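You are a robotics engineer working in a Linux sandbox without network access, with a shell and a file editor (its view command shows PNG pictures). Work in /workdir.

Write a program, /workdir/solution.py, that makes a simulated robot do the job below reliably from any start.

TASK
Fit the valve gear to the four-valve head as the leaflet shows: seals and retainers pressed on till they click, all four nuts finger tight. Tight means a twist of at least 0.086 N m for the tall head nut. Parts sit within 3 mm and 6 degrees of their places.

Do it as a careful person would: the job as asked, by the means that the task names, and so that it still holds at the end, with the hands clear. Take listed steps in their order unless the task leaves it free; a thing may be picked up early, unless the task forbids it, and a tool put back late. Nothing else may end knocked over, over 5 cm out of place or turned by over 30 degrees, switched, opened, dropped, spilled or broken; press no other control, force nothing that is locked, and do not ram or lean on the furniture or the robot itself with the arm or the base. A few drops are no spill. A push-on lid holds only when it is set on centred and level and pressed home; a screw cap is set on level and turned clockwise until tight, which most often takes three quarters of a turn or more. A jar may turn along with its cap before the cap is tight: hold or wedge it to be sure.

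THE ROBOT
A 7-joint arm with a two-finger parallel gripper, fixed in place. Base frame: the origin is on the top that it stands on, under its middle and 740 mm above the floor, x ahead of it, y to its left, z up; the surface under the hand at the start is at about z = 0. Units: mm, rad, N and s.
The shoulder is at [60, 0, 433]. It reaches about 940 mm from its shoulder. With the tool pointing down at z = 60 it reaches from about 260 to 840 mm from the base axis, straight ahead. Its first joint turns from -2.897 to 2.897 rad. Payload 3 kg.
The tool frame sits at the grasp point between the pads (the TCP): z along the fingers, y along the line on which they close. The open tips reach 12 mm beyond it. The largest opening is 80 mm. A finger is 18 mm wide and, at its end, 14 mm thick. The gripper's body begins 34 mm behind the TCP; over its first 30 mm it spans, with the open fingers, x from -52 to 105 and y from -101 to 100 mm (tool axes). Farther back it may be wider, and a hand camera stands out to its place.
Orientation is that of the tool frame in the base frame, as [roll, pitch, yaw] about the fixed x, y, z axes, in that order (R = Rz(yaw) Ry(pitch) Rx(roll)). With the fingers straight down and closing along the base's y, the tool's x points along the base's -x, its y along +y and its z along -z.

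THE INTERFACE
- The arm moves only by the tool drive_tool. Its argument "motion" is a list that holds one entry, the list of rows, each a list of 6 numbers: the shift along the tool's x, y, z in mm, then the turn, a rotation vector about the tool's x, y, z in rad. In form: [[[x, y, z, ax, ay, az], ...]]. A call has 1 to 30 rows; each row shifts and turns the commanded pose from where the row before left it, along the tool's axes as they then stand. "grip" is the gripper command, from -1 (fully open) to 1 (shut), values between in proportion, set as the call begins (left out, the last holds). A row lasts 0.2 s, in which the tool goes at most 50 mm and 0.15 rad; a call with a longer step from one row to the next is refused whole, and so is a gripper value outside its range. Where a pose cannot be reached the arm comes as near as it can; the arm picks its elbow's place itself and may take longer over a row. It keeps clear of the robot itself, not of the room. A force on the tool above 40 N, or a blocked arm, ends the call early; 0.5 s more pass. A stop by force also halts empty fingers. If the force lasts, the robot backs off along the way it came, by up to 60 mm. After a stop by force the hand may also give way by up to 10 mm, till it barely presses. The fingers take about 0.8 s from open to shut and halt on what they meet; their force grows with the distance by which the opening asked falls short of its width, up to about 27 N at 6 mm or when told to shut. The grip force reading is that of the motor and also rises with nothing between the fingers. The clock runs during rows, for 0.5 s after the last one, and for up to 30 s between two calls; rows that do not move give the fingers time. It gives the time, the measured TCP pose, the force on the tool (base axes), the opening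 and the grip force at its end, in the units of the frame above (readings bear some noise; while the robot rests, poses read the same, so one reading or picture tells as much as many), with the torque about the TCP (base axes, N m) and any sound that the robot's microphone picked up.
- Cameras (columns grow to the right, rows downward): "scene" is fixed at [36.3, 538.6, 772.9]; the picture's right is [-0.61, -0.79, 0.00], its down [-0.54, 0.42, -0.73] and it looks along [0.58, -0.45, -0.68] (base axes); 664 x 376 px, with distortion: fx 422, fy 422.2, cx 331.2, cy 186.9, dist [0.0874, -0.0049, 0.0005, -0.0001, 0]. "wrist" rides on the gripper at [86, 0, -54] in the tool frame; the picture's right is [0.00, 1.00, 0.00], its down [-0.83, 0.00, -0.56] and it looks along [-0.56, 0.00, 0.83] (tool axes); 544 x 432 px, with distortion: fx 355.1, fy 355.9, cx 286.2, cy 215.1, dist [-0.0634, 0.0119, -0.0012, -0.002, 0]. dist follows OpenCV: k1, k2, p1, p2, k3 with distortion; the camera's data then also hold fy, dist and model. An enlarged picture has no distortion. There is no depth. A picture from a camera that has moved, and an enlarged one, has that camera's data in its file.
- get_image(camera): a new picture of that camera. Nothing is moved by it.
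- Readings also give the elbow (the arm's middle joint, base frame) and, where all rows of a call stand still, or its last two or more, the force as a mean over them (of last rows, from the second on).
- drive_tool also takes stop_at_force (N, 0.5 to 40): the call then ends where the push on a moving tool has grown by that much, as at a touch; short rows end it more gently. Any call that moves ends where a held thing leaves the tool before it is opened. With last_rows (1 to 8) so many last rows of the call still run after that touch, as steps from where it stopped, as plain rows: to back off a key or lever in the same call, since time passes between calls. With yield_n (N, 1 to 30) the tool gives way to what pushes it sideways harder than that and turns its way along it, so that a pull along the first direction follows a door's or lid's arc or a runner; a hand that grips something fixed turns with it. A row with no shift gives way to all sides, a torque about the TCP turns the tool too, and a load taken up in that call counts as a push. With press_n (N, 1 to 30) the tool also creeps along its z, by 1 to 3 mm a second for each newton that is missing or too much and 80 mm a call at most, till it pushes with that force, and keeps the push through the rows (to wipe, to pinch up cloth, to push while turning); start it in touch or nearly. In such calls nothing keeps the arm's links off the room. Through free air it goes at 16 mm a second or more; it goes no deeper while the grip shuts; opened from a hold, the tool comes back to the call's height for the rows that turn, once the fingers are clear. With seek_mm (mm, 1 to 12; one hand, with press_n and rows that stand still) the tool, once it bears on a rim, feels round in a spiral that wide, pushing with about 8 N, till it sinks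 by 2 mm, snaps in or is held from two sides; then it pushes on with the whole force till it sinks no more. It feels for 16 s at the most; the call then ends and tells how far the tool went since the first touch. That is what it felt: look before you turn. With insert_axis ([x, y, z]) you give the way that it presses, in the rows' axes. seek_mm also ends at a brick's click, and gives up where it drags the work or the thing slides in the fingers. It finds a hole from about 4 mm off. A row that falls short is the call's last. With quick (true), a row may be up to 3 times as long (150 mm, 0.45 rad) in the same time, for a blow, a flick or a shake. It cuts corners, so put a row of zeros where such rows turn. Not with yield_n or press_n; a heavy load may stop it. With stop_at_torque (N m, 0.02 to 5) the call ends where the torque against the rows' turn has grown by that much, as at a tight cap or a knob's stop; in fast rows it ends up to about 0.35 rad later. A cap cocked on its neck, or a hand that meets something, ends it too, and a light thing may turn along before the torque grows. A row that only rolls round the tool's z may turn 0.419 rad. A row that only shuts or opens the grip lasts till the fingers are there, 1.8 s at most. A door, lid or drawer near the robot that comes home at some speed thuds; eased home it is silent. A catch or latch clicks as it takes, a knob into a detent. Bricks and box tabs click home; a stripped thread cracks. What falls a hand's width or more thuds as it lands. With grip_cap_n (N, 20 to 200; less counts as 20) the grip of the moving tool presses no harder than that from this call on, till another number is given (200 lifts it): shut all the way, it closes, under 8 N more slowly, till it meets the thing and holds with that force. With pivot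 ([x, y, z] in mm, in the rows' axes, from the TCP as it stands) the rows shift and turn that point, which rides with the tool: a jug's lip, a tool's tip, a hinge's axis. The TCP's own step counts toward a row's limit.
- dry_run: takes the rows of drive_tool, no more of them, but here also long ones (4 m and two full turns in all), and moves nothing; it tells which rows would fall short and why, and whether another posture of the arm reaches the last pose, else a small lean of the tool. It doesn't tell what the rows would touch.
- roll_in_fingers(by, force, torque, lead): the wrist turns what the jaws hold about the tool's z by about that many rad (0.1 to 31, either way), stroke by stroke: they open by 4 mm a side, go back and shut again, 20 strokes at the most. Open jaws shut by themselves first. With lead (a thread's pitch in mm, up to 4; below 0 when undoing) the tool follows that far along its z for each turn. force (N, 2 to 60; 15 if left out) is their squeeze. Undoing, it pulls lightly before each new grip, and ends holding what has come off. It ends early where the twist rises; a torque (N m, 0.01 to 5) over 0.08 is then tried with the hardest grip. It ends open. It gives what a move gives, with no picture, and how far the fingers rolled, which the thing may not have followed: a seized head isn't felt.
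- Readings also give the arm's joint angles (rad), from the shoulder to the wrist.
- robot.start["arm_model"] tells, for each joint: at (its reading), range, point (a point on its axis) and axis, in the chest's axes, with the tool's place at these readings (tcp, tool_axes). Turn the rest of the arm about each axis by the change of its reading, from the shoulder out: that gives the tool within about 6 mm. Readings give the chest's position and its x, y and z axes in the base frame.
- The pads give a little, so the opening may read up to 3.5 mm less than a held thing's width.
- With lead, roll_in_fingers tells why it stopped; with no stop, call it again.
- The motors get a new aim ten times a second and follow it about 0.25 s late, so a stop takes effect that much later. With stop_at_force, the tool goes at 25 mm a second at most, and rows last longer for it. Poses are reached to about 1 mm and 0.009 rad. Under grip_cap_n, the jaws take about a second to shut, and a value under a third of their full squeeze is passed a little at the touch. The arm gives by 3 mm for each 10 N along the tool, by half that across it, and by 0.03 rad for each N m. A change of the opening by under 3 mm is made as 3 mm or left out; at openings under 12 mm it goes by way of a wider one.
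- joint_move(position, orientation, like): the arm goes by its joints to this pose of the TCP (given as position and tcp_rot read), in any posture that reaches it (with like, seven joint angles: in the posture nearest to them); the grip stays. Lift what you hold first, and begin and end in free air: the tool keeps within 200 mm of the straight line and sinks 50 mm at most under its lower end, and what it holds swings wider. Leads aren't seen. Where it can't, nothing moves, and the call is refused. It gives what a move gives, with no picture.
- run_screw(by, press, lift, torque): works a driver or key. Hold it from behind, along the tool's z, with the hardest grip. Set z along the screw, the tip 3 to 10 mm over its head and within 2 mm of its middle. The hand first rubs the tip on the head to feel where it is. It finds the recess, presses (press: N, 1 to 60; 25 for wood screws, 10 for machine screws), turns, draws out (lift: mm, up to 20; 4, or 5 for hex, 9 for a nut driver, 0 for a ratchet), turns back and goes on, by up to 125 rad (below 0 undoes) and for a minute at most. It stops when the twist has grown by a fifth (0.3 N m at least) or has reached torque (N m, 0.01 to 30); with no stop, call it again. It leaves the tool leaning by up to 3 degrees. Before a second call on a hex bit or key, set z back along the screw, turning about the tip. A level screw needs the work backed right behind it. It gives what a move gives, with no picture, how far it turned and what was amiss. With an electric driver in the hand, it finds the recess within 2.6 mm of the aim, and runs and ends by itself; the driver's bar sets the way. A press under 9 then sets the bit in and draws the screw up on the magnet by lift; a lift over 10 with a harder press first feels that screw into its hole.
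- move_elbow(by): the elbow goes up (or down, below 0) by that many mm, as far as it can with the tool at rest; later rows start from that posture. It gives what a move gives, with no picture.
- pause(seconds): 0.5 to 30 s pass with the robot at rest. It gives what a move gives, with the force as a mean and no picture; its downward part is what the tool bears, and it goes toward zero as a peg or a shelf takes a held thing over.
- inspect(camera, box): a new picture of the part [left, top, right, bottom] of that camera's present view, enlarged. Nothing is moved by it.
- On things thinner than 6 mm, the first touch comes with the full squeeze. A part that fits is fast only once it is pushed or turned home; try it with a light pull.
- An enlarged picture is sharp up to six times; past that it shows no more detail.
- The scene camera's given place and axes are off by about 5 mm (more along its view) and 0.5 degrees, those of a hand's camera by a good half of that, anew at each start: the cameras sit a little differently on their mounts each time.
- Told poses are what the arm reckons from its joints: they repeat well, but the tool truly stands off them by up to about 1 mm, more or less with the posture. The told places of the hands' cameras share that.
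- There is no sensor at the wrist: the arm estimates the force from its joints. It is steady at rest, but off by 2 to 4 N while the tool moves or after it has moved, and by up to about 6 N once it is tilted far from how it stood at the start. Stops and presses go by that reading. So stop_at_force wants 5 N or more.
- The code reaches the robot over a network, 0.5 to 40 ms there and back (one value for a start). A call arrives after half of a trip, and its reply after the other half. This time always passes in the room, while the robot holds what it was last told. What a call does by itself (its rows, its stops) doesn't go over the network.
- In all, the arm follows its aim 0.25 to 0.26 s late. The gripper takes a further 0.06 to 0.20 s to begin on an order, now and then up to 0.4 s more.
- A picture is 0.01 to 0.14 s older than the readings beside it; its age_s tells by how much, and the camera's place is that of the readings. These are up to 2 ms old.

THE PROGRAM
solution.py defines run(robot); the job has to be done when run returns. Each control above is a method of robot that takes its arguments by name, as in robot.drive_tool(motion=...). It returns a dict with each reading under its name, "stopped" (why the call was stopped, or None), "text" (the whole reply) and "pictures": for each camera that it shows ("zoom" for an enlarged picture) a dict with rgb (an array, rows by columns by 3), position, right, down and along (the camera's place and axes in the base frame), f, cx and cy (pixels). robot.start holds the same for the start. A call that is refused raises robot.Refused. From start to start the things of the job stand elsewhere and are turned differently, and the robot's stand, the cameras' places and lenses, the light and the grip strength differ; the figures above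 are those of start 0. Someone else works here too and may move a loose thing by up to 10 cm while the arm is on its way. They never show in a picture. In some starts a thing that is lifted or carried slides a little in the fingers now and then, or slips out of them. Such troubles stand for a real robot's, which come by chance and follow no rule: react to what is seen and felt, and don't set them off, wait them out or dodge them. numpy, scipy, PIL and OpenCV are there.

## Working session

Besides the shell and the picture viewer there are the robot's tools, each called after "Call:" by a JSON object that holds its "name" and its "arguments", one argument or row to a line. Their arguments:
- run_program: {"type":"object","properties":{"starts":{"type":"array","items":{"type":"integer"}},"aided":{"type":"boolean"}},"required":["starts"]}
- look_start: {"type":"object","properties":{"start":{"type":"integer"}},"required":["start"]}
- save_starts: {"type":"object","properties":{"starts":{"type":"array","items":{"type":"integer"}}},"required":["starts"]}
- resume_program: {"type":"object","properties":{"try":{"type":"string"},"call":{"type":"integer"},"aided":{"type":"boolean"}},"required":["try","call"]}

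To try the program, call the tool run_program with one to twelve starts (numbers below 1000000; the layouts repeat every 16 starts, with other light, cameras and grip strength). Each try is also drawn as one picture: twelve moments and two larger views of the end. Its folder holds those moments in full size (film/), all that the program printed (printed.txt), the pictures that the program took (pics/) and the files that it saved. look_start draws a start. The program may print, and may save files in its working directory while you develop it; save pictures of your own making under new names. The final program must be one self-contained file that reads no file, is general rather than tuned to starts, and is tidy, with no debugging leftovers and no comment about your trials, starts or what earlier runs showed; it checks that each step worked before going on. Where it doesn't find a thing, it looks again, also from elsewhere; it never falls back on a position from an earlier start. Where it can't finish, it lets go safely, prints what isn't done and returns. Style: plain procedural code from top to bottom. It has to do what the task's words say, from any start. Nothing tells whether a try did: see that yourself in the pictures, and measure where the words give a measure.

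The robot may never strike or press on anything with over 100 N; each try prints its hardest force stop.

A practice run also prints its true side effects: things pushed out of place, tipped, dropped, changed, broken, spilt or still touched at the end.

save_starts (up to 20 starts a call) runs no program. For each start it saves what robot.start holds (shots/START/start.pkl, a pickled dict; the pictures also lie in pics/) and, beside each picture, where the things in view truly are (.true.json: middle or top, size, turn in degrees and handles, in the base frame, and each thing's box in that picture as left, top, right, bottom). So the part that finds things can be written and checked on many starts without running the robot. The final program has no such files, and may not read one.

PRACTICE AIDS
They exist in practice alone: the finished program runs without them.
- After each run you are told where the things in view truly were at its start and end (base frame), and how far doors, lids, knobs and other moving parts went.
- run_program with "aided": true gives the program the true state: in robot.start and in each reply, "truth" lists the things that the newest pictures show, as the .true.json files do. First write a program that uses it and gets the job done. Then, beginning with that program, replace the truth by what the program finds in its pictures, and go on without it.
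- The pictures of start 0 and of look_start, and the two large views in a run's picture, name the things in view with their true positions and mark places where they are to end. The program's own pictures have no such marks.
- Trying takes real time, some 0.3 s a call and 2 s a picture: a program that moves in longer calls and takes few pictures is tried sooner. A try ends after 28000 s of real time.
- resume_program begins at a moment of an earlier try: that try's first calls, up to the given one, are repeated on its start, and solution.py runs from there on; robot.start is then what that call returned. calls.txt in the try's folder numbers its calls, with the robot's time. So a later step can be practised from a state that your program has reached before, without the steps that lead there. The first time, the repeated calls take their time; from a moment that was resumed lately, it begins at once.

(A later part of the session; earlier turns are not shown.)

```bash
cd /workdir && cat src/30_robot.py src/40_scene.py src/45_ways.py
```

```text
# ---------------------------------------------------------------- the robot

def note(reply):
    """Keep the readings of a reply, and notice if the held part is gone."""
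    S['tool'] = pose(reply['position'], Rotation.from_euler('xyz', reply['tcp_rot']).as_matrix())
    S['joints'], S['gap'] = np.array(reply['joint angles'], float), reply['finger_gap']
    S['force'] = np.linalg.norm(reply['force'])
    S['clicked'] |= any(word in str(reply.get('heard')) for word in ('snap', 'click'))
    if reply['stopped'] or reply.get('heard'): brief(reply, '    !')  #D
    if S['held'] and S['gap'] < S['held']['empty']:
        S['lost'], S['held'] = (S['held']['kind'], (S['tool'] @ S['held']['G'])[:3, 3]), None
        log('SLIP', 'since', round(reply['t'] - S['lifted'], 1), 'at', apply(inverse(S['head']), S['lost'][1]))  #D
    S['t'] = reply['t']  #D
    return reply


def told_camera(picture):
    axes = np.c_[picture['right'], picture['down'], picture['along']]
    return pose(picture['position'], Rotation.from_matrix(axes).as_matrix())


def begin(robot):
    S.update(robot=robot, held=None, lost=None, clicked=False, jammed=False, things=[], fitted=[], used=[], refuted=[], doubts=[])
    start = note({'stopped': None, **robot.start})
    arm, chest = start['arm_model'], np.array(start['chest position'], float)
    S.update(aim=S['tool'], lens=start['pictures']['wrist'])
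    S['mount'] = S['camera'] = inverse(S['tool']) @ told_camera(S['lens'])
    S['arm'] = dict(at=np.array(arm['at']), range=np.array(arm['range']), point=np.array(arm['point']) + chest,
                    axis=unit(np.array(arm['axis'], float)), tcp=np.array(arm['tcp']) + chest,
                    R=Rotation.from_matrix(np.array(arm['tool_axes']).T).as_matrix())


def forward(Q):
    """For each set of joint angles: the tool's place and axes, and each joint's place and axis."""
    arm, Q = S['arm'], np.atleast_2d(Q)
    R, t, points, axes = np.tile(np.eye(3), (len(Q), 1, 1)), np.zeros((len(Q), 3)), [], []
    for j in range(7):
        points.append(R @ arm['point'][j] + t)
        axes.append(R @ arm['axis'][j])
        R = R @ twist(np.outer(Q[:, j] - arm['at'][j], arm['axis'][j]))
        t = points[-1] - R @ arm['point'][j]
    return R @ arm['tcp'] + t, R @ arm['R'], np.stack(points, 1), np.stack(axes, 1)


def postures(tools, Q=None, rounds=40):
    """Joint angles for each tool pose, and whether they reach it."""
    tools = np.reshape(tools, (-1, 4, 4))
    p, R = tools[:, :3, 3], tools[:, :3, :3]
    lo, hi = S['arm']['range'].T + [[0.08], [-0.08]]
    if Q is None:
        Q = np.tile([0, 0.5, 0, 2.1, 0, 0.7, 0], (len(p), 1))
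        Q[:, 0] = np.arctan2(p[:, 1], p[:, 0] - 60)
        Q[:, 6] = (Q[:, 0] - np.arctan2(-R[:, 0, 1], R[:, 1, 1]) + 1.25 * np.pi) % (2 * np.pi) - 1.25 * np.pi
    Q = np.clip(np.broadcast_to(Q, (len(p), 7)), lo, hi)
    for _ in range(rounds):
        t, T, points, axes = forward(Q)
        e = np.c_[(p - t) / 300, rotvec(R @ T.transpose(0, 2, 1))]
        J = np.concatenate([np.cross(axes, t[:, None] - points) / 300, axes], 2).transpose(0, 2, 1)
        J2 = J * (np.where((Q <= lo) | (Q >= hi), 0.05, 1) * [1, 1, 0.15, 1, 1, 1, 1])[:, None]
        J2 = J2.transpose(0, 2, 1)
        d = (J2 @ np.linalg.solve(J @ J2 + 3e-4 * np.eye(6), e[..., None]))[..., 0]
        Q = np.clip(Q + d / np.maximum(1, np.abs(d).max(1) / 0.35)[:, None], lo, hi)
    return Q, np.linalg.norm(e, axis=1) < 3e-3


def blend(A, B, share):
    return pose(A[:3, 3] + (B[:3, 3] - A[:3, 3]) * share, A[:3, :3] @ twist(rotvec(A[:3, :3].T @ B[:3, :3]) * share))


def drive(*goals, step=40.0, turn=0.14, gap=None, **options):
    """Move the tool straight through the goals. False if it was stopped."""
    way = [S['aim']]
    for goal in goals:
        start, n = way[-1], int(max(1, np.ceil(apart(way[-1], goal) / step), np.ceil(askew(way[-1], goal) / turn)))
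        way += [blend(start, goal, k / n) for k in range(1, n + 1)]
    moves = [inverse(A) @ B for A, B in zip(way, way[1:])]
    rows = [[float(v) for v in (*D[:3, 3], *rotvec(D[:3, :3]))] for D in moves]
    if gap is not None:
        options['grip'] = float(1 - np.clip(gap, 0, 80) / 40)
    for i in range(0, len(rows), 30):
        why = note(S['robot'].drive_tool(motion=[rows[i:i + 30]], **options))['stopped']
        if why:
            break
    S['aim'] = way[-1]
    if why and "row's line" in why:
        span = (way[-1] - way[0])[:3, 3]
        S['aim'] = blend(way[0], way[-1], (S['tool'] - way[0])[:3, 3] @ span / (span @ span + 1e-9))
    elif why or S['force'] < 4 and (apart(S['aim'], S['tool']) > 4 or askew(S['aim'], S['tool']) > 0.04):
        if not why: log('    resync', vec(inverse(S['aim']) @ S['tool']))  #D
        S['aim'] = S['tool']
    return not why


def settle(goal, **options):
    """Go to a pose exactly. The joints stick, so a miss is taken out by short nudges past the goal."""
    free = drive(goal, **options)
    for k in range(5):
        miss = (goal - S['tool'])[:3, 3]
        if not free or not 0.45 < np.linalg.norm(miss * (1, 1, 0.7)) < 4:
            break
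        S['aim'] = blend(S['aim'], S['tool'], 0.25)
        nudge = pose(0.4 * miss + unit(miss) * (0.4 + 0.1 * k)) @ goal
        free = drive(nudge, nudge, goal)
    return free


def jaws(gap):
    return drive(S['aim'], gap=gap)


def rise(height, step=15, **options):
    """Go straight up, if the tool is lower than this."""
    return S['aim'][2, 3] >= height or drive(pose((*S['aim'][:2, 3], height), S['aim'][:3, :3]), step=step, **options)


def swing(goal, joints):
    """Go to a pose by the joints, into the given posture."""
    orientation = Rotation.from_matrix(goal[:3, :3]).as_euler('xyz').tolist()
    try:
        why = note(S['robot'].joint_move(position=goal[:3, 3].tolist(), orientation=orientation, like=joints.tolist()))['stopped']
    except S['robot'].Refused:
        return False
    S['aim'] = S['tool'] if why else goal
    return not why


def hand_solids(gap):
    """The fingers and the hand's body, in the tool frame."""
    pad = [(-8.77, -5.4), (8.77, -5.4), (8.77, 9), (5.8, 12), (-5.8, 12), (-8.77, 9)]
    out = [block(-25, 25, -101, 101, -104, -34)]
    for s in (-1, 1):
        y = s * gap / 2
        out += [loft(*([(x, y + s * d, z) for x, z in pad] for d in (0, 14.3))),
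                loft(*([(-10.5, y + s * a, z), (10.5, y + s * a, z), (10.5, y + s * b, z), (-10.5, y + s * b, z)]
                       for a, b, z in ((8, 15, -5.4), (11.6, 26.3, -23)))),
                block(-10.5, 10.5, y + s * 11.6, y + s * 26.3, -34, -23)]
    return [piece[1:] for piece in out]


def pixel(point):
    """Where the hand camera's present view has this point, and its pixels per mm there."""
    lens, c = S['lens'], apply(inverse(S['tool'] @ S['camera']), point)
    xy = c[:2] / max(c[2], 1)
    r2 = min(xy @ xy, 1.5)
    xy = xy * (1 + lens['dist'][0] * r2 + lens['dist'][1] * r2 ** 2)
    return xy * (lens['f'], lens['fy']) + (lens['cx'], lens['cy']), lens['f'] / max(c[2], 1)


def enlarge(uv, zoom):
    """A picture of a part of the hand camera's view."""
    whole = np.array(S['lens']['rgb'].shape[1::-1], float)
    corner = np.clip(np.asarray(uv) - whole / zoom / 2, 0, whole - whole / zoom)
    reply = S['robot'].inspect(camera='wrist', box=[int(v) for v in (*corner, *(corner + whole / zoom))])
    picture = reply['pictures']['zoom']
    tool = told_camera(picture) @ inverse(S['mount'])
    return dict(rgb=picture['rgb'], f=picture['f'], c=np.array([picture['cx'], picture['cy']]), T=tool @ S['camera'],
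                tool=tool, screens=placed(hand_solids(S['gap']), tool))


def photo(point, span):
    """A picture that covers about this many mm around the point."""
    uv, scale = pixel(point)
    return enlarge(uv, np.clip(S['lens']['rgb'].shape[0] / (span * scale), 1.02, 6))


def calibrate():
    """Find where the hand camera truly sits, from its view of the open finger pads."""
    pics = [enlarge(pixel(apply(S['tool'], (0, s * 44, 0)))[0], 3.6) for s in (-1, 1)]
    pics = [{**pic, 'T': S['camera'], 'screens': []} for pic in pics]
    _, share, T = search(pads_model(80), [shift(z=z) for z in np.arange(-9, 10, 1.5)], pics, 12,
                         [1.5, 1, 0.7, 0.4, 0.25, 0.15, 0.15], keep=13, density=4, freedom=(5, 5, 5, 0.02, 0.02, 0.02))
    if share > 0.6:
        S['camera'] = pose((-0.2, 0.15, 0.25), twist((-0.0011, -0.0012, -0.0025))) @ inverse(T) @ S['camera']
    return share > 0.6


def viewpoint(target, heading, tilt, distance):
    """The tool pose from which the camera looks at the target from that far."""
    T = facing(target, heading, tilt)
    return T @ pose(-S['camera'][:3, 3] - S['camera'][:3, 2] * distance)


# ---------------------------------------------------------------- finding the board, the head and the leaflet

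def straightened(picture):
    """A whole picture of a camera, without its lens's distortion."""
    K = np.array([[picture['f'], 0, picture['cx']], [0, picture['f'], picture['cy']], [0, 0, 1]])
    lens = K.copy()
    lens[1, 1] = picture['fy']
    return dict(rgb=cv2.undistort(picture['rgb'], lens, np.array(picture['dist']), None, K), f=picture['f'], c=K[:2, 2],
                T=told_camera(picture), screens=[])


def colours(pic, P):
    """The picture's log colours at a grid of points, and which of the points it shows."""
    uv, depth = project(pic, P.reshape(-1, 3))
    rgb = sample(pic['rgb'], np.clip(uv, -9, 9999).reshape(*P.shape[:2], 2))
    seen = np.all((uv > 0) & (uv < np.array(pic['rgb'].shape[1::-1]) - 1), 1) & (depth > 50)
    return np.log(rgb.astype(np.float32) + 8), seen.reshape(P.shape[:2]) & rgb.any(2)


def spot_board(pics):
    """The rough pose of the wooden board with the head's red plate in its middle, up to half a turn."""
    xs, ys = np.arange(-300, 1100, 5.0), np.arange(-1000, 1000, 5.0)
    P = np.dstack([*np.meshgrid(xs, ys), np.full((len(ys), len(xs)), 14.0)])
    wood, red, count = np.zeros((3, len(ys), len(xs)), np.float32)
    for pic in pics:
        L, seen = colours(pic, P)
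        if seen.any():
            L = cv2.GaussianBlur(L, (3, 3), 0)
            warm, yellow = ((d - np.median(d[seen])) for d in (L[..., 0] - L[..., 1], L[..., 1] - L[..., 2]))
            wood += seen * np.where((yellow > 0.12) & (warm > 0.03) & (warm < 0.35), 1, -0.5)
            red += seen * (warm > 0.25) * (yellow < 0.12)
            count += seen
    X, Y = np.meshgrid(*[np.arange(-90, 91) * 5.0] * 2)
    found = []
    for a in np.radians(np.arange(0, 180, 2.5)):
        u, v = np.abs(X * np.cos(a) + Y * np.sin(a)), np.abs(Y * np.cos(a) - X * np.sin(a))
        plate, board, border = (u < 90) & (v < 90), (u < 355) & (v < 143), (u < 385) & (v < 173)
        worth = sum(cv2.filter2D(m / np.maximum(count, 1), -1, k.astype(np.float32), borderType=cv2.BORDER_CONSTANT)
                    for m, k in ((wood, 2.0 * board - border - plate), (red, 3.0 * plate)))
        _, best, _, (i, j) = cv2.minMaxLoc(worth)
        found.append((best, shift(xs[i], ys[j], HEAD_LIFT) @ spin('z', a)))
    return max(found, key=lambda c: c[0])[1]


def match_head(rough, pic):
    """The head's pose, turned so that x points to its dark port, or None."""
    _, share, T = search(MODELS['head'], [rough @ spin('z', a) for a in (-0.08, 0, 0.08)], [pic], 45,
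                         [2, 1.5, 1, 0.6, 0.4, 0.3], keep=3, density=1.5, freedom=(20, 20, 0.3, 0.001, 0.001, 0.2))
    port = np.array([[(x, y, 44 + np.sqrt(15 ** 2 - y ** 2)) for x in (66, 67.5, 69)] for y in range(-8, 9, 2)])
    dark, bright = (np.median(colours(pic, apply(T, port * (s, 1, 1)))[0]) for s in (1, -1))
    if share < 0.55 or abs(bright - dark) < 0.2:
        return None
    return T if dark < bright else T @ spin('z', np.pi)


def match_leaflet(pics):
    """The leaflet's pose behind the board, or None."""
    M, fits = MODELS['leaflet'], []
    guesses = [S['board'] @ shift(x, 220) @ spin('z', a) for x in (-120, 0, 120) for a in np.arange(-0.35, 0.36, 0.05)]
    for pic in pics:
        T = search(M, guesses, [pic], 90, [8, 6, 4], keep=4, density=0.35, freedom=(30, 30, 0.01, 1e-4, 1e-4, 0.1))[2]
        for d in (-8, -4, 0, 4, 8):
            fits.append(fit(M, T @ shift(y=d), pics, [6, 4, 2, 1], (20, 20, 0.01, 1e-4, 1e-4, 0.05)))
    found, total, T = max(((*agreement(M, T, pics, 1.0), T) for T in fits), key=lambda c: c[0] - 0.3 * c[1])
    return T if found > 0.35 * total + 50 else None


# ---------------------------------------------------------------- keeping clear

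def shapes(kind, T):
    return placed(MODELS[kind]['solids'], T)


def fitted_shapes():
    return [solid for kind, seat in S['fitted'] for solid in shapes(kind, S['head'] @ seat)]


def loose_shapes(but=None):
    return [solid for thing in S['things'] if thing is not but for solid in shapes(thing['kind'], thing['T'])]


def fixtures():
    """The solids of all that stands higher than the board and stays where it is."""
    return shapes('head', S['head']) + placed(RIM, S['head']) + shapes('leaflet', S['leaflet']) + STAND + fitted_shapes()


def obstacles(but=None):
    return fixtures() + shapes('board', S['board']) + loose_shapes(but)


def relief(solids, centre, half, cell, wider, higher):
    """A height map of the table with the solids on it, each made wider and higher by a margin."""
    n = int(half / cell)
    corner = np.asarray(centre[:2]) - n * cell
    heights = np.full((2 * n + 1,) * 2, higher, np.float32)
    for planes, corners in solids:
        lo = np.maximum((corners.min(0)[:2] - 1.5 * wider - corner) / cell, 0).astype(int)
        hi = np.minimum((corners.max(0)[:2] + 1.5 * wider - corner) / cell + 2, 2 * n + 1).astype(int)
        if np.all(hi > lo):
            nx, ny, nz, d = planes.T
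            x, y = (corner[k] + cell * np.arange(lo[k], hi[k]) for k in (0, 1))
            room = d + wider * np.hypot(nx, ny) + higher * np.abs(nz) - x[:, None, None] * nx - y[:, None] * ny
            up = nz > -1e-4
            top, bottom = (room[..., up] / np.maximum(nz[up], 1e-4)).min(2), (room[..., ~up] / nz[~up]).max(2)
            patch = heights[lo[0]:hi[0], lo[1]:hi[1]]
            np.maximum(patch, np.where(top > bottom, top, -99), out=patch, casting='unsafe')
    return heights, corner, cell


def above(chart, P):
    heights, corner, cell = chart
    i = np.clip((P[..., :2] - corner) / cell + 0.5, 0, len(heights) - 1).astype(np.int16)
    return P[..., 2] - heights[i[..., 0], i[..., 1]]


def headroom(chart, tools, points):
    """How high each tool pose keeps these points of the tool over a height map."""
    chunks = [tools[i:i + 100] for i in range(0, len(tools), 100)]
    return np.concatenate([above(chart, points @ T[:, :3, :3].transpose(0, 2, 1) + T[:, None, :3, 3]).min(1) for T in chunks] + [[]])


def surface(solids, spacing):
    """Points all over the solids' surfaces."""
    out = []
    for planes, corners in solids:
        axes = [np.linspace(a, b, int((b - a) / spacing) + 2) for a, b in zip(corners.min(0), corners.max(0))]
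        grid = np.stack(np.meshgrid(*axes), -1).reshape(-1, 3)
        depth = (grid @ planes[:, :3].T - planes[:, 3]).max(1)
        out += [grid[(depth < 1e-6) & (depth > -0.6 * spacing)], corners]
    return np.concatenate(out)


def hand_points(gap, spacing):
    """The fingers, the hand's body, its camera and the wrist as points in the tool frame."""
    camera = [(25, -46), (74, -60), (100, -47), (115, -70), (92, -89), (25, -89)]
    bulk = [block(-24, 24, -104, 104, -50, -32), block(-34, 34, -104, 104, -108, -50), block(-55, -24, -20, 20, -88, -44.5),
            loft(*([(x, y, z) for x, z in camera[1:5]] for y in (-18, 18))), block(24, 90, -18, 18, -92, -58),
            block(-52, 52, -90, 52, -150, -108)]
    return np.r_[surface(hand_solids(gap)[1:], spacing), surface([piece[1:] for piece in bulk], 4 + 1.5 * spacing)]


def reachable(tools):
    """Joint angles for the tool poses, and a price for each: low for an easy posture, endless where there is none."""
    Q, ok = postures(tools)
    _, _, joints, _ = forward(Q)
    arm = np.stack([joints[:, 6], joints[:, 5]] + [joints[:, 5] * k + joints[:, 3] * (1 - k) for k in (0.8, 0.6, 0.4)], 1)
    ok &= above(relief(shapes('leaflet', S['leaflet']) + STAND[:1], (300, 0), 1000, 20, 70, 70), arm).min(1) > 0
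    lo, hi = S['arm']['range'].T
    room = np.minimum(Q - lo, hi - Q)
    room[:, 3] = np.minimum(room[:, 3], Q[:, 3] - 0.62)
    price = (np.maximum(0.45 - room, 0) ** 2).sum(1) * 8 + 0.3 * np.abs(Q[:, 2]) + 0.1 * np.abs(Q[:, 4])
    return Q, np.where(ok & (room[:, 3] > 0), price, np.inf)


def travel(goal, gap=None):
    """Go to a pose, or to the nearest height above it, hopping over whatever is in the way. A part is carried low."""
    Q = postures(goal)[0][0]
    steps = int(max(np.abs(Q - S['joints']).max() / 0.08, apart(goal, S['aim']) / 20)) + 2
    share = np.linspace(0, 1, steps)[:, None]
    p, R, _, _ = forward(S['joints'] + share * (Q - S['joints']))
    p += (1 - share) * (S['aim'][:3, 3] - p[0]) + share * (goal[:3, 3] - p[-1])
    p[:, 2:] = (1 - share) * p[0, 2] + share * p[-1, 2]
    points, held = hand_points(80 if gap else S['gap'], 7), S['held']
    if held:
        points = np.r_[points, surface(shapes(held['kind'], held['G']), 7)]
        p[1:-1, 2] = min(p[0, 2], p[-1, 2])
    way = np.array([S['aim']] + [pose(*step) for step in zip(p[1:-1], R[1:-1])] + [goal])
    heights, corner, cell = relief(obstacles(), (p[0] + p[-1]) / 2, apart(way[0], goal) + 300, 4, 12, 10)
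    unseen = 36 if any(kind == 'carrier' for kind, _ in S['fitted']) else 52  # the top of a part that has been moved
    need = p[:, 2] + np.maximum(-headroom((np.maximum(heights, unseen), corner, cell), way, points), 0)
    steps_off = np.abs(np.arange(steps) - np.arange(steps)[:, None])
    way[:, 2, 3] = (need - 25 * np.maximum(steps_off - (need > p[:, 2]), 0)).max(1)
    if not (rise(way[0, 2, 3], 25) and drive(*way[1:], gap=gap)) or S['held'] is not held:
        return False
    short = apart(S['tool'], way[-1]) > 5 or askew(S['tool'], way[-1]) > 0.04
    if short or not held and way[-1, 2, 3] > 120 and np.abs(Q - S['joints']).max() > 0.6:
        log('    swing', short, S['joints'], Q)  #D
        over = shift(z=max(250 - way[-1, 2, 3], 0) * short) @ way[-1]
        if not (rise(over[2, 3]) and swing(over, postures(over, Q)[0][0]) and drive(way[-1])):
            return False
    S['aim'] = blend(S['aim'], S['tool'], 0.25)
    return S['held'] is held and apart(S['tool'], way[-1]) < 5 and askew(S['tool'], way[-1]) < 0.04


def vantage(target, distance, unlike=(0, 0, -1), by=0.0, headings=None):
    """An easy tool pose from which the camera has a free view of the target, so far off the given direction."""
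    headings = np.radians(np.arange(0, 360, 15)) if headings is None else headings
    options = [(h, t, k) for h in headings for t in (-0.25, 0, 0.2, 0.4, 0.59, 0.8) for k in (1, 1.35)]
    tools = np.array([viewpoint(target, h, t, distance * k) for h, t, k in options])
    cameras, solids = tools @ S['camera'], fixtures()
    Q, price = reachable(tools)
    price += [3 * abs(angle(C[:3, 2], unlike) - by) + 3 * (k - 1) for C, (_, _, k) in zip(cameras, options)]
    price += 0.25 * np.abs(Q - S['joints']).max(1)
    price[headroom(relief(obstacles(), target, 500, 4, 15, 15), tools, hand_points(80, 7)) < 0] = np.inf
    around = np.asarray(target) + level(circle(12, n=6), 0)
    for i in np.argsort(price)[:60]:
        price[i] += hidden(around, cameras[i, :3, 3], [s for s in solids if (s[0][:, :3] @ target - s[0][:, 3]).max() > 14]).sum()
    return tools[price.argmin()] if np.isfinite(price.min()) else None


def view(target, distance, **wishes):
    """Bring the camera to where it sees the target."""
    goal = vantage(target, distance, **wishes)
    return goal is not None and travel(goal, None if S['held'] else 80)
```

```bash
cd /workdir && cat src/50_parts.py
```

```text
# ---------------------------------------------------------------- finding the loose parts

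COUNT = dict(seal=4, spring=4, retainer=4, camshaft=1, dowel=2, carrier=1, nut=4)
SMALL = dict(seal=(6, 6.5), spring=(17, 11.5), retainer=(6, 11), dowel=(8, 6), nut=(8, 6.5))  # half height, radius
TINTS = dict(seal=(-0.68, 0.08), spring=(-0.3, -0.52), retainer=(0.03, 0.4), nut=(-0.15, -0.28), dowel=(-0.08, -0.1))
SURE = dict(seal=0.52, spring=0.55, retainer=0.52, camshaft=0.45, dowel=0.48, carrier=0.5, nut=0.58)  # share of edges
BEYOND_DOUBT = 0.11  # by how much a share has to pass SURE for no second look to be needed
FINE = [1, 0.7, 0.5, 0.3, 0.2, 0.2]


def cover(pic, solids, margin):
    """The mask of the picture that the solids take up, widened by so many pixels."""
    mask = np.zeros(pic['rgb'].shape[:2], np.uint8)
    for _, corners in solids:
        uv, depth = project(pic, corners)
        if depth.min() > 5:
            cv2.fillConvexPoly(mask, cv2.convexHull(np.clip(uv, -9000, 9000).astype(np.int32)), 1)
    return cv2.dilate(mask, np.ones((2 * margin + 1,) * 2, np.uint8)) > 0


def on_table(point):
    x, y, _ = apply(inverse(S['board']), point)
    return abs(x) < 560 and -240 < y < 340


def ground(P):
    """The height of the table, the board, the head's plate or the head's floor under each point."""
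    x, y, _ = apply(inverse(S['board']), P).T
    return np.select([(abs(x) < 56) & (abs(y) < 68), (abs(x) < 87) & (abs(y) < 79), (abs(x) < 350) & (abs(y + 10) < 140)],
                     [FLOOR_TOP, PLATE_TOP, BOARD_TOP], 0.0)


def screened(pic, but=None):
    """The picture, with all that is known to block its view."""
    pic['screens'] += obstacles(but)
    return pic


def spots(pic, size, least, known):
    """Places at which something of about this radius stands out from the ground: how clearly, where, and its tint."""
    scale = pic['f'] / (pic['T'][2, 3] - BOARD_TOP)
    rgb = cv2.GaussianBlur(pic['rgb'], (0, 0), 0.8 * scale)
    L = np.log(rgb.astype(np.float32) + 8)
    d = L - np.log(cv2.medianBlur(rgb, 2 * int((14 + 1.5 * size) * scale) + 1).astype(np.float32) + 8)
    odd = np.sqrt(4 * (np.diff(d) ** 2).sum(2) + d.mean(2) ** 2)
    odd[cover(pic, known, 2) | cover(pic, pic['screens'], int(12 * scale))] = 0
    strength, weight, mean = (cv2.GaussianBlur(a, (0, 0), size * scale / 2) for a in (odd, odd ** 2, L * odd[..., None] ** 2))
    peaks = np.argwhere((strength > least) & (strength == cv2.dilate(strength, np.ones((int(2 * size * scale) | 1,) * 2))))
    out = []
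    for v, u in peaks:
        around = sample(strength, (circle(3 * size * scale) + (u, v))[None])[0]
        clear = strength[v, u] - 0.8 * np.minimum(around[:16], around[16:]).max()
        point = at_height(pic, (u, v), BOARD_TOP + size / 2)[0]
        if clear > least and on_table(point) and min(u, v, odd.shape[1] - u, odd.shape[0] - v) > 8:
            out.append((clear, point, -np.diff(mean[v, u] / weight[v, u] - S['wood'])))
    return out


def attitudes(kind):
    """Groups of ways in which a part may rest (standing, lying, leaning), each way with the height of its origin."""
    if kind == 'camshaft':
        return [[(spin('z', a) @ spin('x', b), 17 + 40 * abs(b)) for a in np.arange(0, 6.28, 0.1309) for b in (0, -0.2, 0.2)]]
    if kind == 'carrier':
        return [[(spin('z', a), 0) for a in np.arange(0, 3.14, 0.1122)]]
    (half, radius), ended = SMALL[kind], kind in ('seal', 'retainer', 'nut')
    groups = []
    for tilts in ([0] + [180] * ended, [90], [30, 60] + [125, 155] * ended):
        groups.append([])
        for tilt in np.radians(tilts):
            count = max(int(21 * np.sin(tilt)), 3 if kind == 'nut' else 1)
            groups[-1] += [(spin('z', 2 * np.pi * k / count + 0.35 * k * (count == 3)) @ spin('y', tilt) @ spin('z', np.pi / 6),
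                            np.hypot(half * np.cos(tilt), radius * np.sin(tilt))) for k in range(count)]
    return groups


def levels(pic, uv, spread):
    """The heights at which something seen at this pixel may rest; those in between are for leaning on an edge."""
    heights = (0, 6, BOARD_TOP, 17, PLATE_TOP, FLOOR_TOP)
    under = [ground(at_height(pic, uv, z + 8) + level(circle(spread, n=8), 0)) for z in heights]
    return [z for z, g in zip(heights, under) if g.min() <= z <= g.max()] or [BOARD_TOP]


def corners_of(kind, T=np.eye(4)):
    return apply(T, np.concatenate([corners for _, corners in MODELS[kind]['solids']]))


def blue(pic, point):
    """Where the picture has the springs' colour, with the gaps between the coils closed."""
    if 'blue' not in pic:
        scale = pic['f'] / project(pic, point)[1][0]
        L = np.log(cv2.GaussianBlur(pic['rgb'].astype(np.float32), (0, 0), 0.15 * scale) + 8) - S['wood']
        mask = np.clip((L[..., 2] - L[..., 0] - 0.45) * 700, 0, 160).astype(np.uint8)
        disc = cv2.getStructuringElement(cv2.MORPH_ELLIPSE, (int(9 * scale) | 1,) * 2)
        rgb = cv2.cvtColor(cv2.morphologyEx(mask, cv2.MORPH_CLOSE, disc) + 60, cv2.COLOR_GRAY2RGB)
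        pic['blue'] = {'rgb': rgb, **{key: pic[key] for key in ('f', 'c', 'T', 'screens')}}
    return pic['blue']


def rested(kind, T, pics):
    """The pose squared up with the ground, if the part stands or lies flat on it."""
    half, radius = SMALL[kind]
    axis = T[:3, 2]
    flat = abs(axis[2]) < 0.7
    aim = unit(axis * (1, 1, 0)) if flat else np.array([0, 0, np.sign(axis[2])])
    height = ground(T[:3, 3]) + (radius if flat else half)
    if angle(axis, aim) > (0.35 if kind == 'spring' else 0.25) or abs(height - T[2, 3]) > 3.5:
        return T
    p = at_height(pics[-1], project(pics[-1], T[:3, 3])[0], height)[0]
    return refined(kind, pose(p, twist(unit(np.cross(axis, aim)) * angle(axis, aim)) @ T[:3, :3]), pics)


def refined(kind, T, pics):
    """The pose shifted and turned over the ground to where it fits the pictures best."""
    freedom = (2, 2, 0.02, 1e-4, 1e-4, 0.1)
    if kind == 'spring' and abs(T[2, 2]) < 0.95:
        return fit(MODELS['coil'], T, [blue(pic, T[:3, 3]) for pic in pics], [1.5, 1, 1], freedom)
    return search(MODELS[kind], [T], pics, 4 if kind == 'spring' else 0.5, FINE, 1, 3, freedom=freedom)[2]


def support(kind, T, pics):
    """The share of a part's edges that the pictures confirm at this pose; none if something else takes up its place."""
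    if any((planes[:, :3] @ middle(kind, T) - planes[:, 3]).max() < 2 for planes, _ in pics[0]['screens']):
        return 0.0
    if kind == 'spring':
        found, total = agreement(MODELS['coil'], T, [blue(pic, T[:3, 3]) for pic in pics], 1.0)
    else:
        found, total = agreement(MODELS[kind], T, pics, 0.2 if kind in SMALL else 0.4)
    return found / max(total, (70 if kind in SMALL else 300) * len(pics))


def settled(kind, guesses, pics, radius):
    """The best pose near one of the guesses, with its worth: more if it rests on the ground in an ordinary way."""
    depth = 3 if len(pics) > 1 else 0.3
    if kind == 'spring':
        masks = [blue(pic, guesses[0][:3, 3]) for pic in pics]
        worth, _, T = search(MODELS['coil'], guesses, masks, radius, [3, 2, 1.5, 1, 1], 4, 1.2, freedom=(3, 3, depth, 0.1, 0.1, 0.15))
    elif kind in SMALL:
        worth, _, T = search(MODELS[kind], guesses, pics, radius, [1.5] + FINE, 4, 3, freedom=(3, 3, depth, 0.15, 0.15, 0.15))
    else:
        worth, _, T = search(MODELS['shaft' if kind == 'camshaft' else kind], guesses, pics, radius,
                             [3, 2, 1.5, 1, 0.7, 0.5, 0.4], 6, 1, freedom=(9, 9, 3, 0.15, 0.15, 0.15))
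    T = rested(kind, T, pics) if kind in SMALL else T
    corners = corners_of(kind, T)
    if kind in SMALL and 0.01 < abs(T[2, 2]) < 0.9999 and not (kind == 'retainer' and -0.75 < T[2, 2] < -0.5):
        worth -= 8 if np.ptp(ground(1.2 * corners - 0.2 * T[:3, 3])) else 20
    return worth - 2 * np.clip(abs((corners[:, 2] - ground(corners)).min()) - 1.5, 0, 8), T


def identify(kind, point, pics, radius, guesses=()):
    """The pose of a part of this kind near the point: its worth, the confirmed share of its edges and the pose."""
    uv = project(pics[0], point)[0]
    found = [settled(kind, [pose(at_height(pics[0], uv, z + height)[0]) @ R for R, height in group], pics, radius)
             for z in levels(pics[0], uv, 14 if kind in SMALL else 25) for group in attitudes(kind)]
    worth, T = max(found + [settled(kind, [T], pics, radius) for T in guesses], key=lambda c: c[0])
    if kind in SMALL and 0.3 < support(kind, T, pics) < 0.72:
        nearby = [T @ pose(R=twist((*w, 0))) for r in (0.15, 0.3) for w in circle(r, n=8)]
        worth, T = max((worth, T), settled(kind, nearby, pics, 4), key=lambda c: c[0])
    if kind == 'camshaft':
        T = rolled(T, pics)[2]
    return worth, support(kind, T, pics), T


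def rolled(T, pics):
    """The camshaft's pose with the turn about its axis that the lobes show."""
    M, rolls = MODELS['camshaft'], [T @ spin('y', a) for a in np.arange(0, 6.28, 0.1745)]
    rolls.sort(key=lambda U: np.dot(agreement(M, U, pics, 0.5), (-1, 0.4)))
    return search(M, rolls[:4], pics, 1, [1, 0.7, 0.5, 0.4], freedom=(9, 9, 3, 0.15, 0.15, 0.15))


def add(kind, T, share=1.0, tries=0):
    S['things'].append(dict(kind=kind, T=T, share=share, tries=tries, failed=[], blocked=False))
    return S['things'][-1]


def forget(thing):
    S['things'] = [other for other in S['things'] if other is not thing]


def loose(kind):
    return [thing for thing in S['things'] if thing['kind'] == kind]


def surety(thing):
    return thing['share'] - SURE[thing['kind']]


def missing(kind, margin=BEYOND_DOUBT):
    """How many parts of this kind are still to be found. A part counts if it was made out with this margin to spare."""
    return COUNT[kind] - sum(k == kind for k, _ in S['fitted']) - sum(surety(thing) > margin for thing in loose(kind))


def credible(kind, T, share):
    """Whether a match is good enough. It has to be better at a place where a closer look has shown nothing before."""
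    return share > SURE[kind] + 0.1 * sum(k == kind and apart(T, U) < 10 for k, U in S['refuted'])


def middle(kind, T):
    return apply(T, (0, 0, 20 * (kind == 'carrier')))


def in_line(point, eye, margin=4):
    """The known part that lies on the line of sight to this point, or None."""
    for thing in sorted(S['things'], key=surety, reverse=True):
        solids = [(planes, C + margin * unit(C - C.mean(0))) for planes, C in shapes(thing['kind'], thing['T'])]
        if hidden((point + unit(point - eye) * 30)[None], eye, solids, -margin)[0]:
            return thing


def large_part(kind, wide, guesses):
    """Look for the camshaft or the carrier in a wide picture, and make sure of it in an enlarged one."""
    M = MODELS['shaft' if kind == 'camshaft' else kind]
    bare = dict(rgb=wide['rgb'], f=wide['f'], c=wide['c'], T=wide['T'], screens=[],
                blank=cover(wide, fixtures() + loose_shapes() + wide['screens'], 3))
    h, w = wide['rgb'].shape[:2]
    places = at_height(wide, [(w * a, h * b) for a in (0.3, 0.7) for b in (0.28, 0.72)], 10)
    turns = attitudes(kind)[0][::3 if kind == 'camshaft' else 1]
    ranked = [slide(M, pose(p + (0, 0, height)) @ R, bare, 130, 0.8) for p in places for R, height in turns]
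    tried = []
    for worth, T in sorted(ranked, key=lambda c: -c[0])[:60]:
        point = middle(kind, T)
        if len(tried) == guesses or not on_table(point) or any(np.linalg.norm(point - p) < 45 for p in tried):
            continue
        if worth > (-0.11 if kind == 'camshaft' else -0.03) * outline(M, T, bare)[3].sum():
            tried.append(point)
            pic = screened(photo(point, 170))
            _, share, T = identify(kind, T[:3, 3], [pic], 25)
            save('big_%s_%d' % (kind, share * 100), pic, [(MODELS[kind], T)]); log('  big', kind, round(worth), round(share, 2), vec(T))  #D
            if credible(kind, T, share) and len(showing(MODELS[kind], T, pic)) > 350:
                return add(kind, T, share)


def scan(centre, sought, least, on_head=False):
    """From where the camera is, find missing parts of the sought kinds around a point; if asked, on the head as well."""
    wide = photo(centre, 9999)
    save('wide', wide)  #D
    for kind in ('carrier', 'camshaft'):
        if kind in sought and missing(kind) > 0:
            large_part(kind, wide, 3)
    size, found, seen = np.array(S['lens']['rgb'].shape[1::-1]), [], []
    for corner in ((0, 0), (1, 0), (0, 1), (1, 1)) * any(kind in SMALL for kind in sought):
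        found += spots(enlarge(size * corner, 1.9), 7, least, fixtures()[2 * on_head:])
    for clear, point, tint in sorted(found, key=lambda c: -c[0]):
        off = {kind: np.linalg.norm(tint - TINTS[kind]) for kind in SMALL}
        kinds = [kind for kind in SMALL if off[kind] < min(0.35, min(off.values()) + 0.16) or sought == [kind] and clear > 0.7]
        rival = in_line(point, wide['T'][:3, 3])
        if any(np.linalg.norm(point - p) < 11 for p in seen) or rival and surety(rival) > BEYOND_DOUBT:
            continue
        if any(kind in sought and missing(kind) > 0 for kind in kinds):
            seen.append(point)
            pic = screened(photo(point, 60), rival)
            (worth, share, T), kind = max(((identify(kind, point, [pic], 14), kind) for kind in kinds), key=lambda c: c[0][0])
            save('%s_%d' % (kind, share * 100), pic, [(MODELS[kind], T)]); log('  spot', round(clear, 2), tint, kind, round(worth), round(share, 2), T[:3, 3], round(np.degrees(angle(T[:3, 2], (0, 0, 1)))), rival and rival['kind'])  #D
            if credible(kind, T, share) and worth > 0:
                rival = rival if rival and apart(rival['T'], T) < (14 if rival['kind'] in SMALL else 40) else None
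                if not rival or share - SURE[kind] > surety(rival):
                    forget(rival)
                    add(kind, T, share)
        elif kinds and all(np.linalg.norm(point - p) > 11 for p in S['used']):
            S['used'].append(point)


def survey(kinds, thorough=0):
    """Look over the bench till all parts of these kinds are known; each more thorough round looks from other places."""
    places = [[(0, 10), (250, 10), (-250, 10)], [(x, y) for y in (-90, 130) for x in (110, -110, 360, -360)],
              [(x, y) for y in (0, 170, -150) for x in (0, 200, -200, 400, -400)]][thorough]
    for x, y in places:
        centre = apply(S['board'], (x, y, BOARD_TOP))
        if any(missing(kind) > 0 for kind in kinds):
            if view(centre, 440 - 70 * thorough, headings=bearing(S['board']) + np.arange(8) * np.pi / 4):
                scan(centre, kinds, 0.22 - 0.05 * thorough, thorough > 0)


def seek(kind, near=None):
    """Find the parts of a kind that aren't where they were thought to be: first close by, then all over the bench."""
    log('SEEK', kind, near, missing(kind), missing(kind, 0))  #D
    if near is not None:
        centre, unlike = np.r_[near[:2], BOARD_TOP], (0, 0, -1)
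        for by in (0, 0.6):
            if missing(kind) > 0 and view(centre, 360, unlike=unlike, by=by):
                unlike = (S['tool'] @ S['camera'])[:3, 2]
                scan(centre, [kind], 0.2, True)
    for thorough in range(3):
        if missing(kind, 0) > 0:
            survey([kind], thorough)


def find_bench():
    """Find the board with its head and the leaflet behind it, and calibrate the hand camera."""
    pics, calibrated, head = [straightened(S['robot'].start['pictures']['scene'])], False, None
    S['leaflet'] = shift(z=-999)
    rise(370, 40)
    for k in range(8):
        S['board'] = S['head'] = spot_board(pics) if head is None else head
        target = apply(S['head'], (0, 0, 70))
        if not view(target, 440, headings=None if k == 0 else np.radians([k * 135 + d for d in (-20, 0, 20)])):
            continue
        calibrated = calibrated or calibrate()
        head = match_head(S['head'], photo(target, 290))
        pics.append(photo(target, 9999))
        log('bench', calibrated, head is not None and vec(head), vec(inverse(S['mount']) @ S['camera'])); save('bench', pics[-1])  #D
        if head is not None:
            S['head'], S['board'] = head, pose((*head[:2, 3], 0)) @ spin('z', bearing(head))
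            leaflet = match_leaflet(pics[-1:])
            log('leaflet', leaflet is not None and vec(inverse(head) @ leaflet))  #D
            if calibrated and leaflet is not None:
                wood = np.dstack([*np.meshgrid(np.r_[-250:-100:5, 100:250:5], np.arange(-110, 120, 5)), np.full((46, 60), 12)])
                L, seen = colours(pics[-1], apply(S['board'], wood))
                S['leaflet'], S['wood'] = leaflet, np.median(L[seen], 0)
                return True
    return False
```

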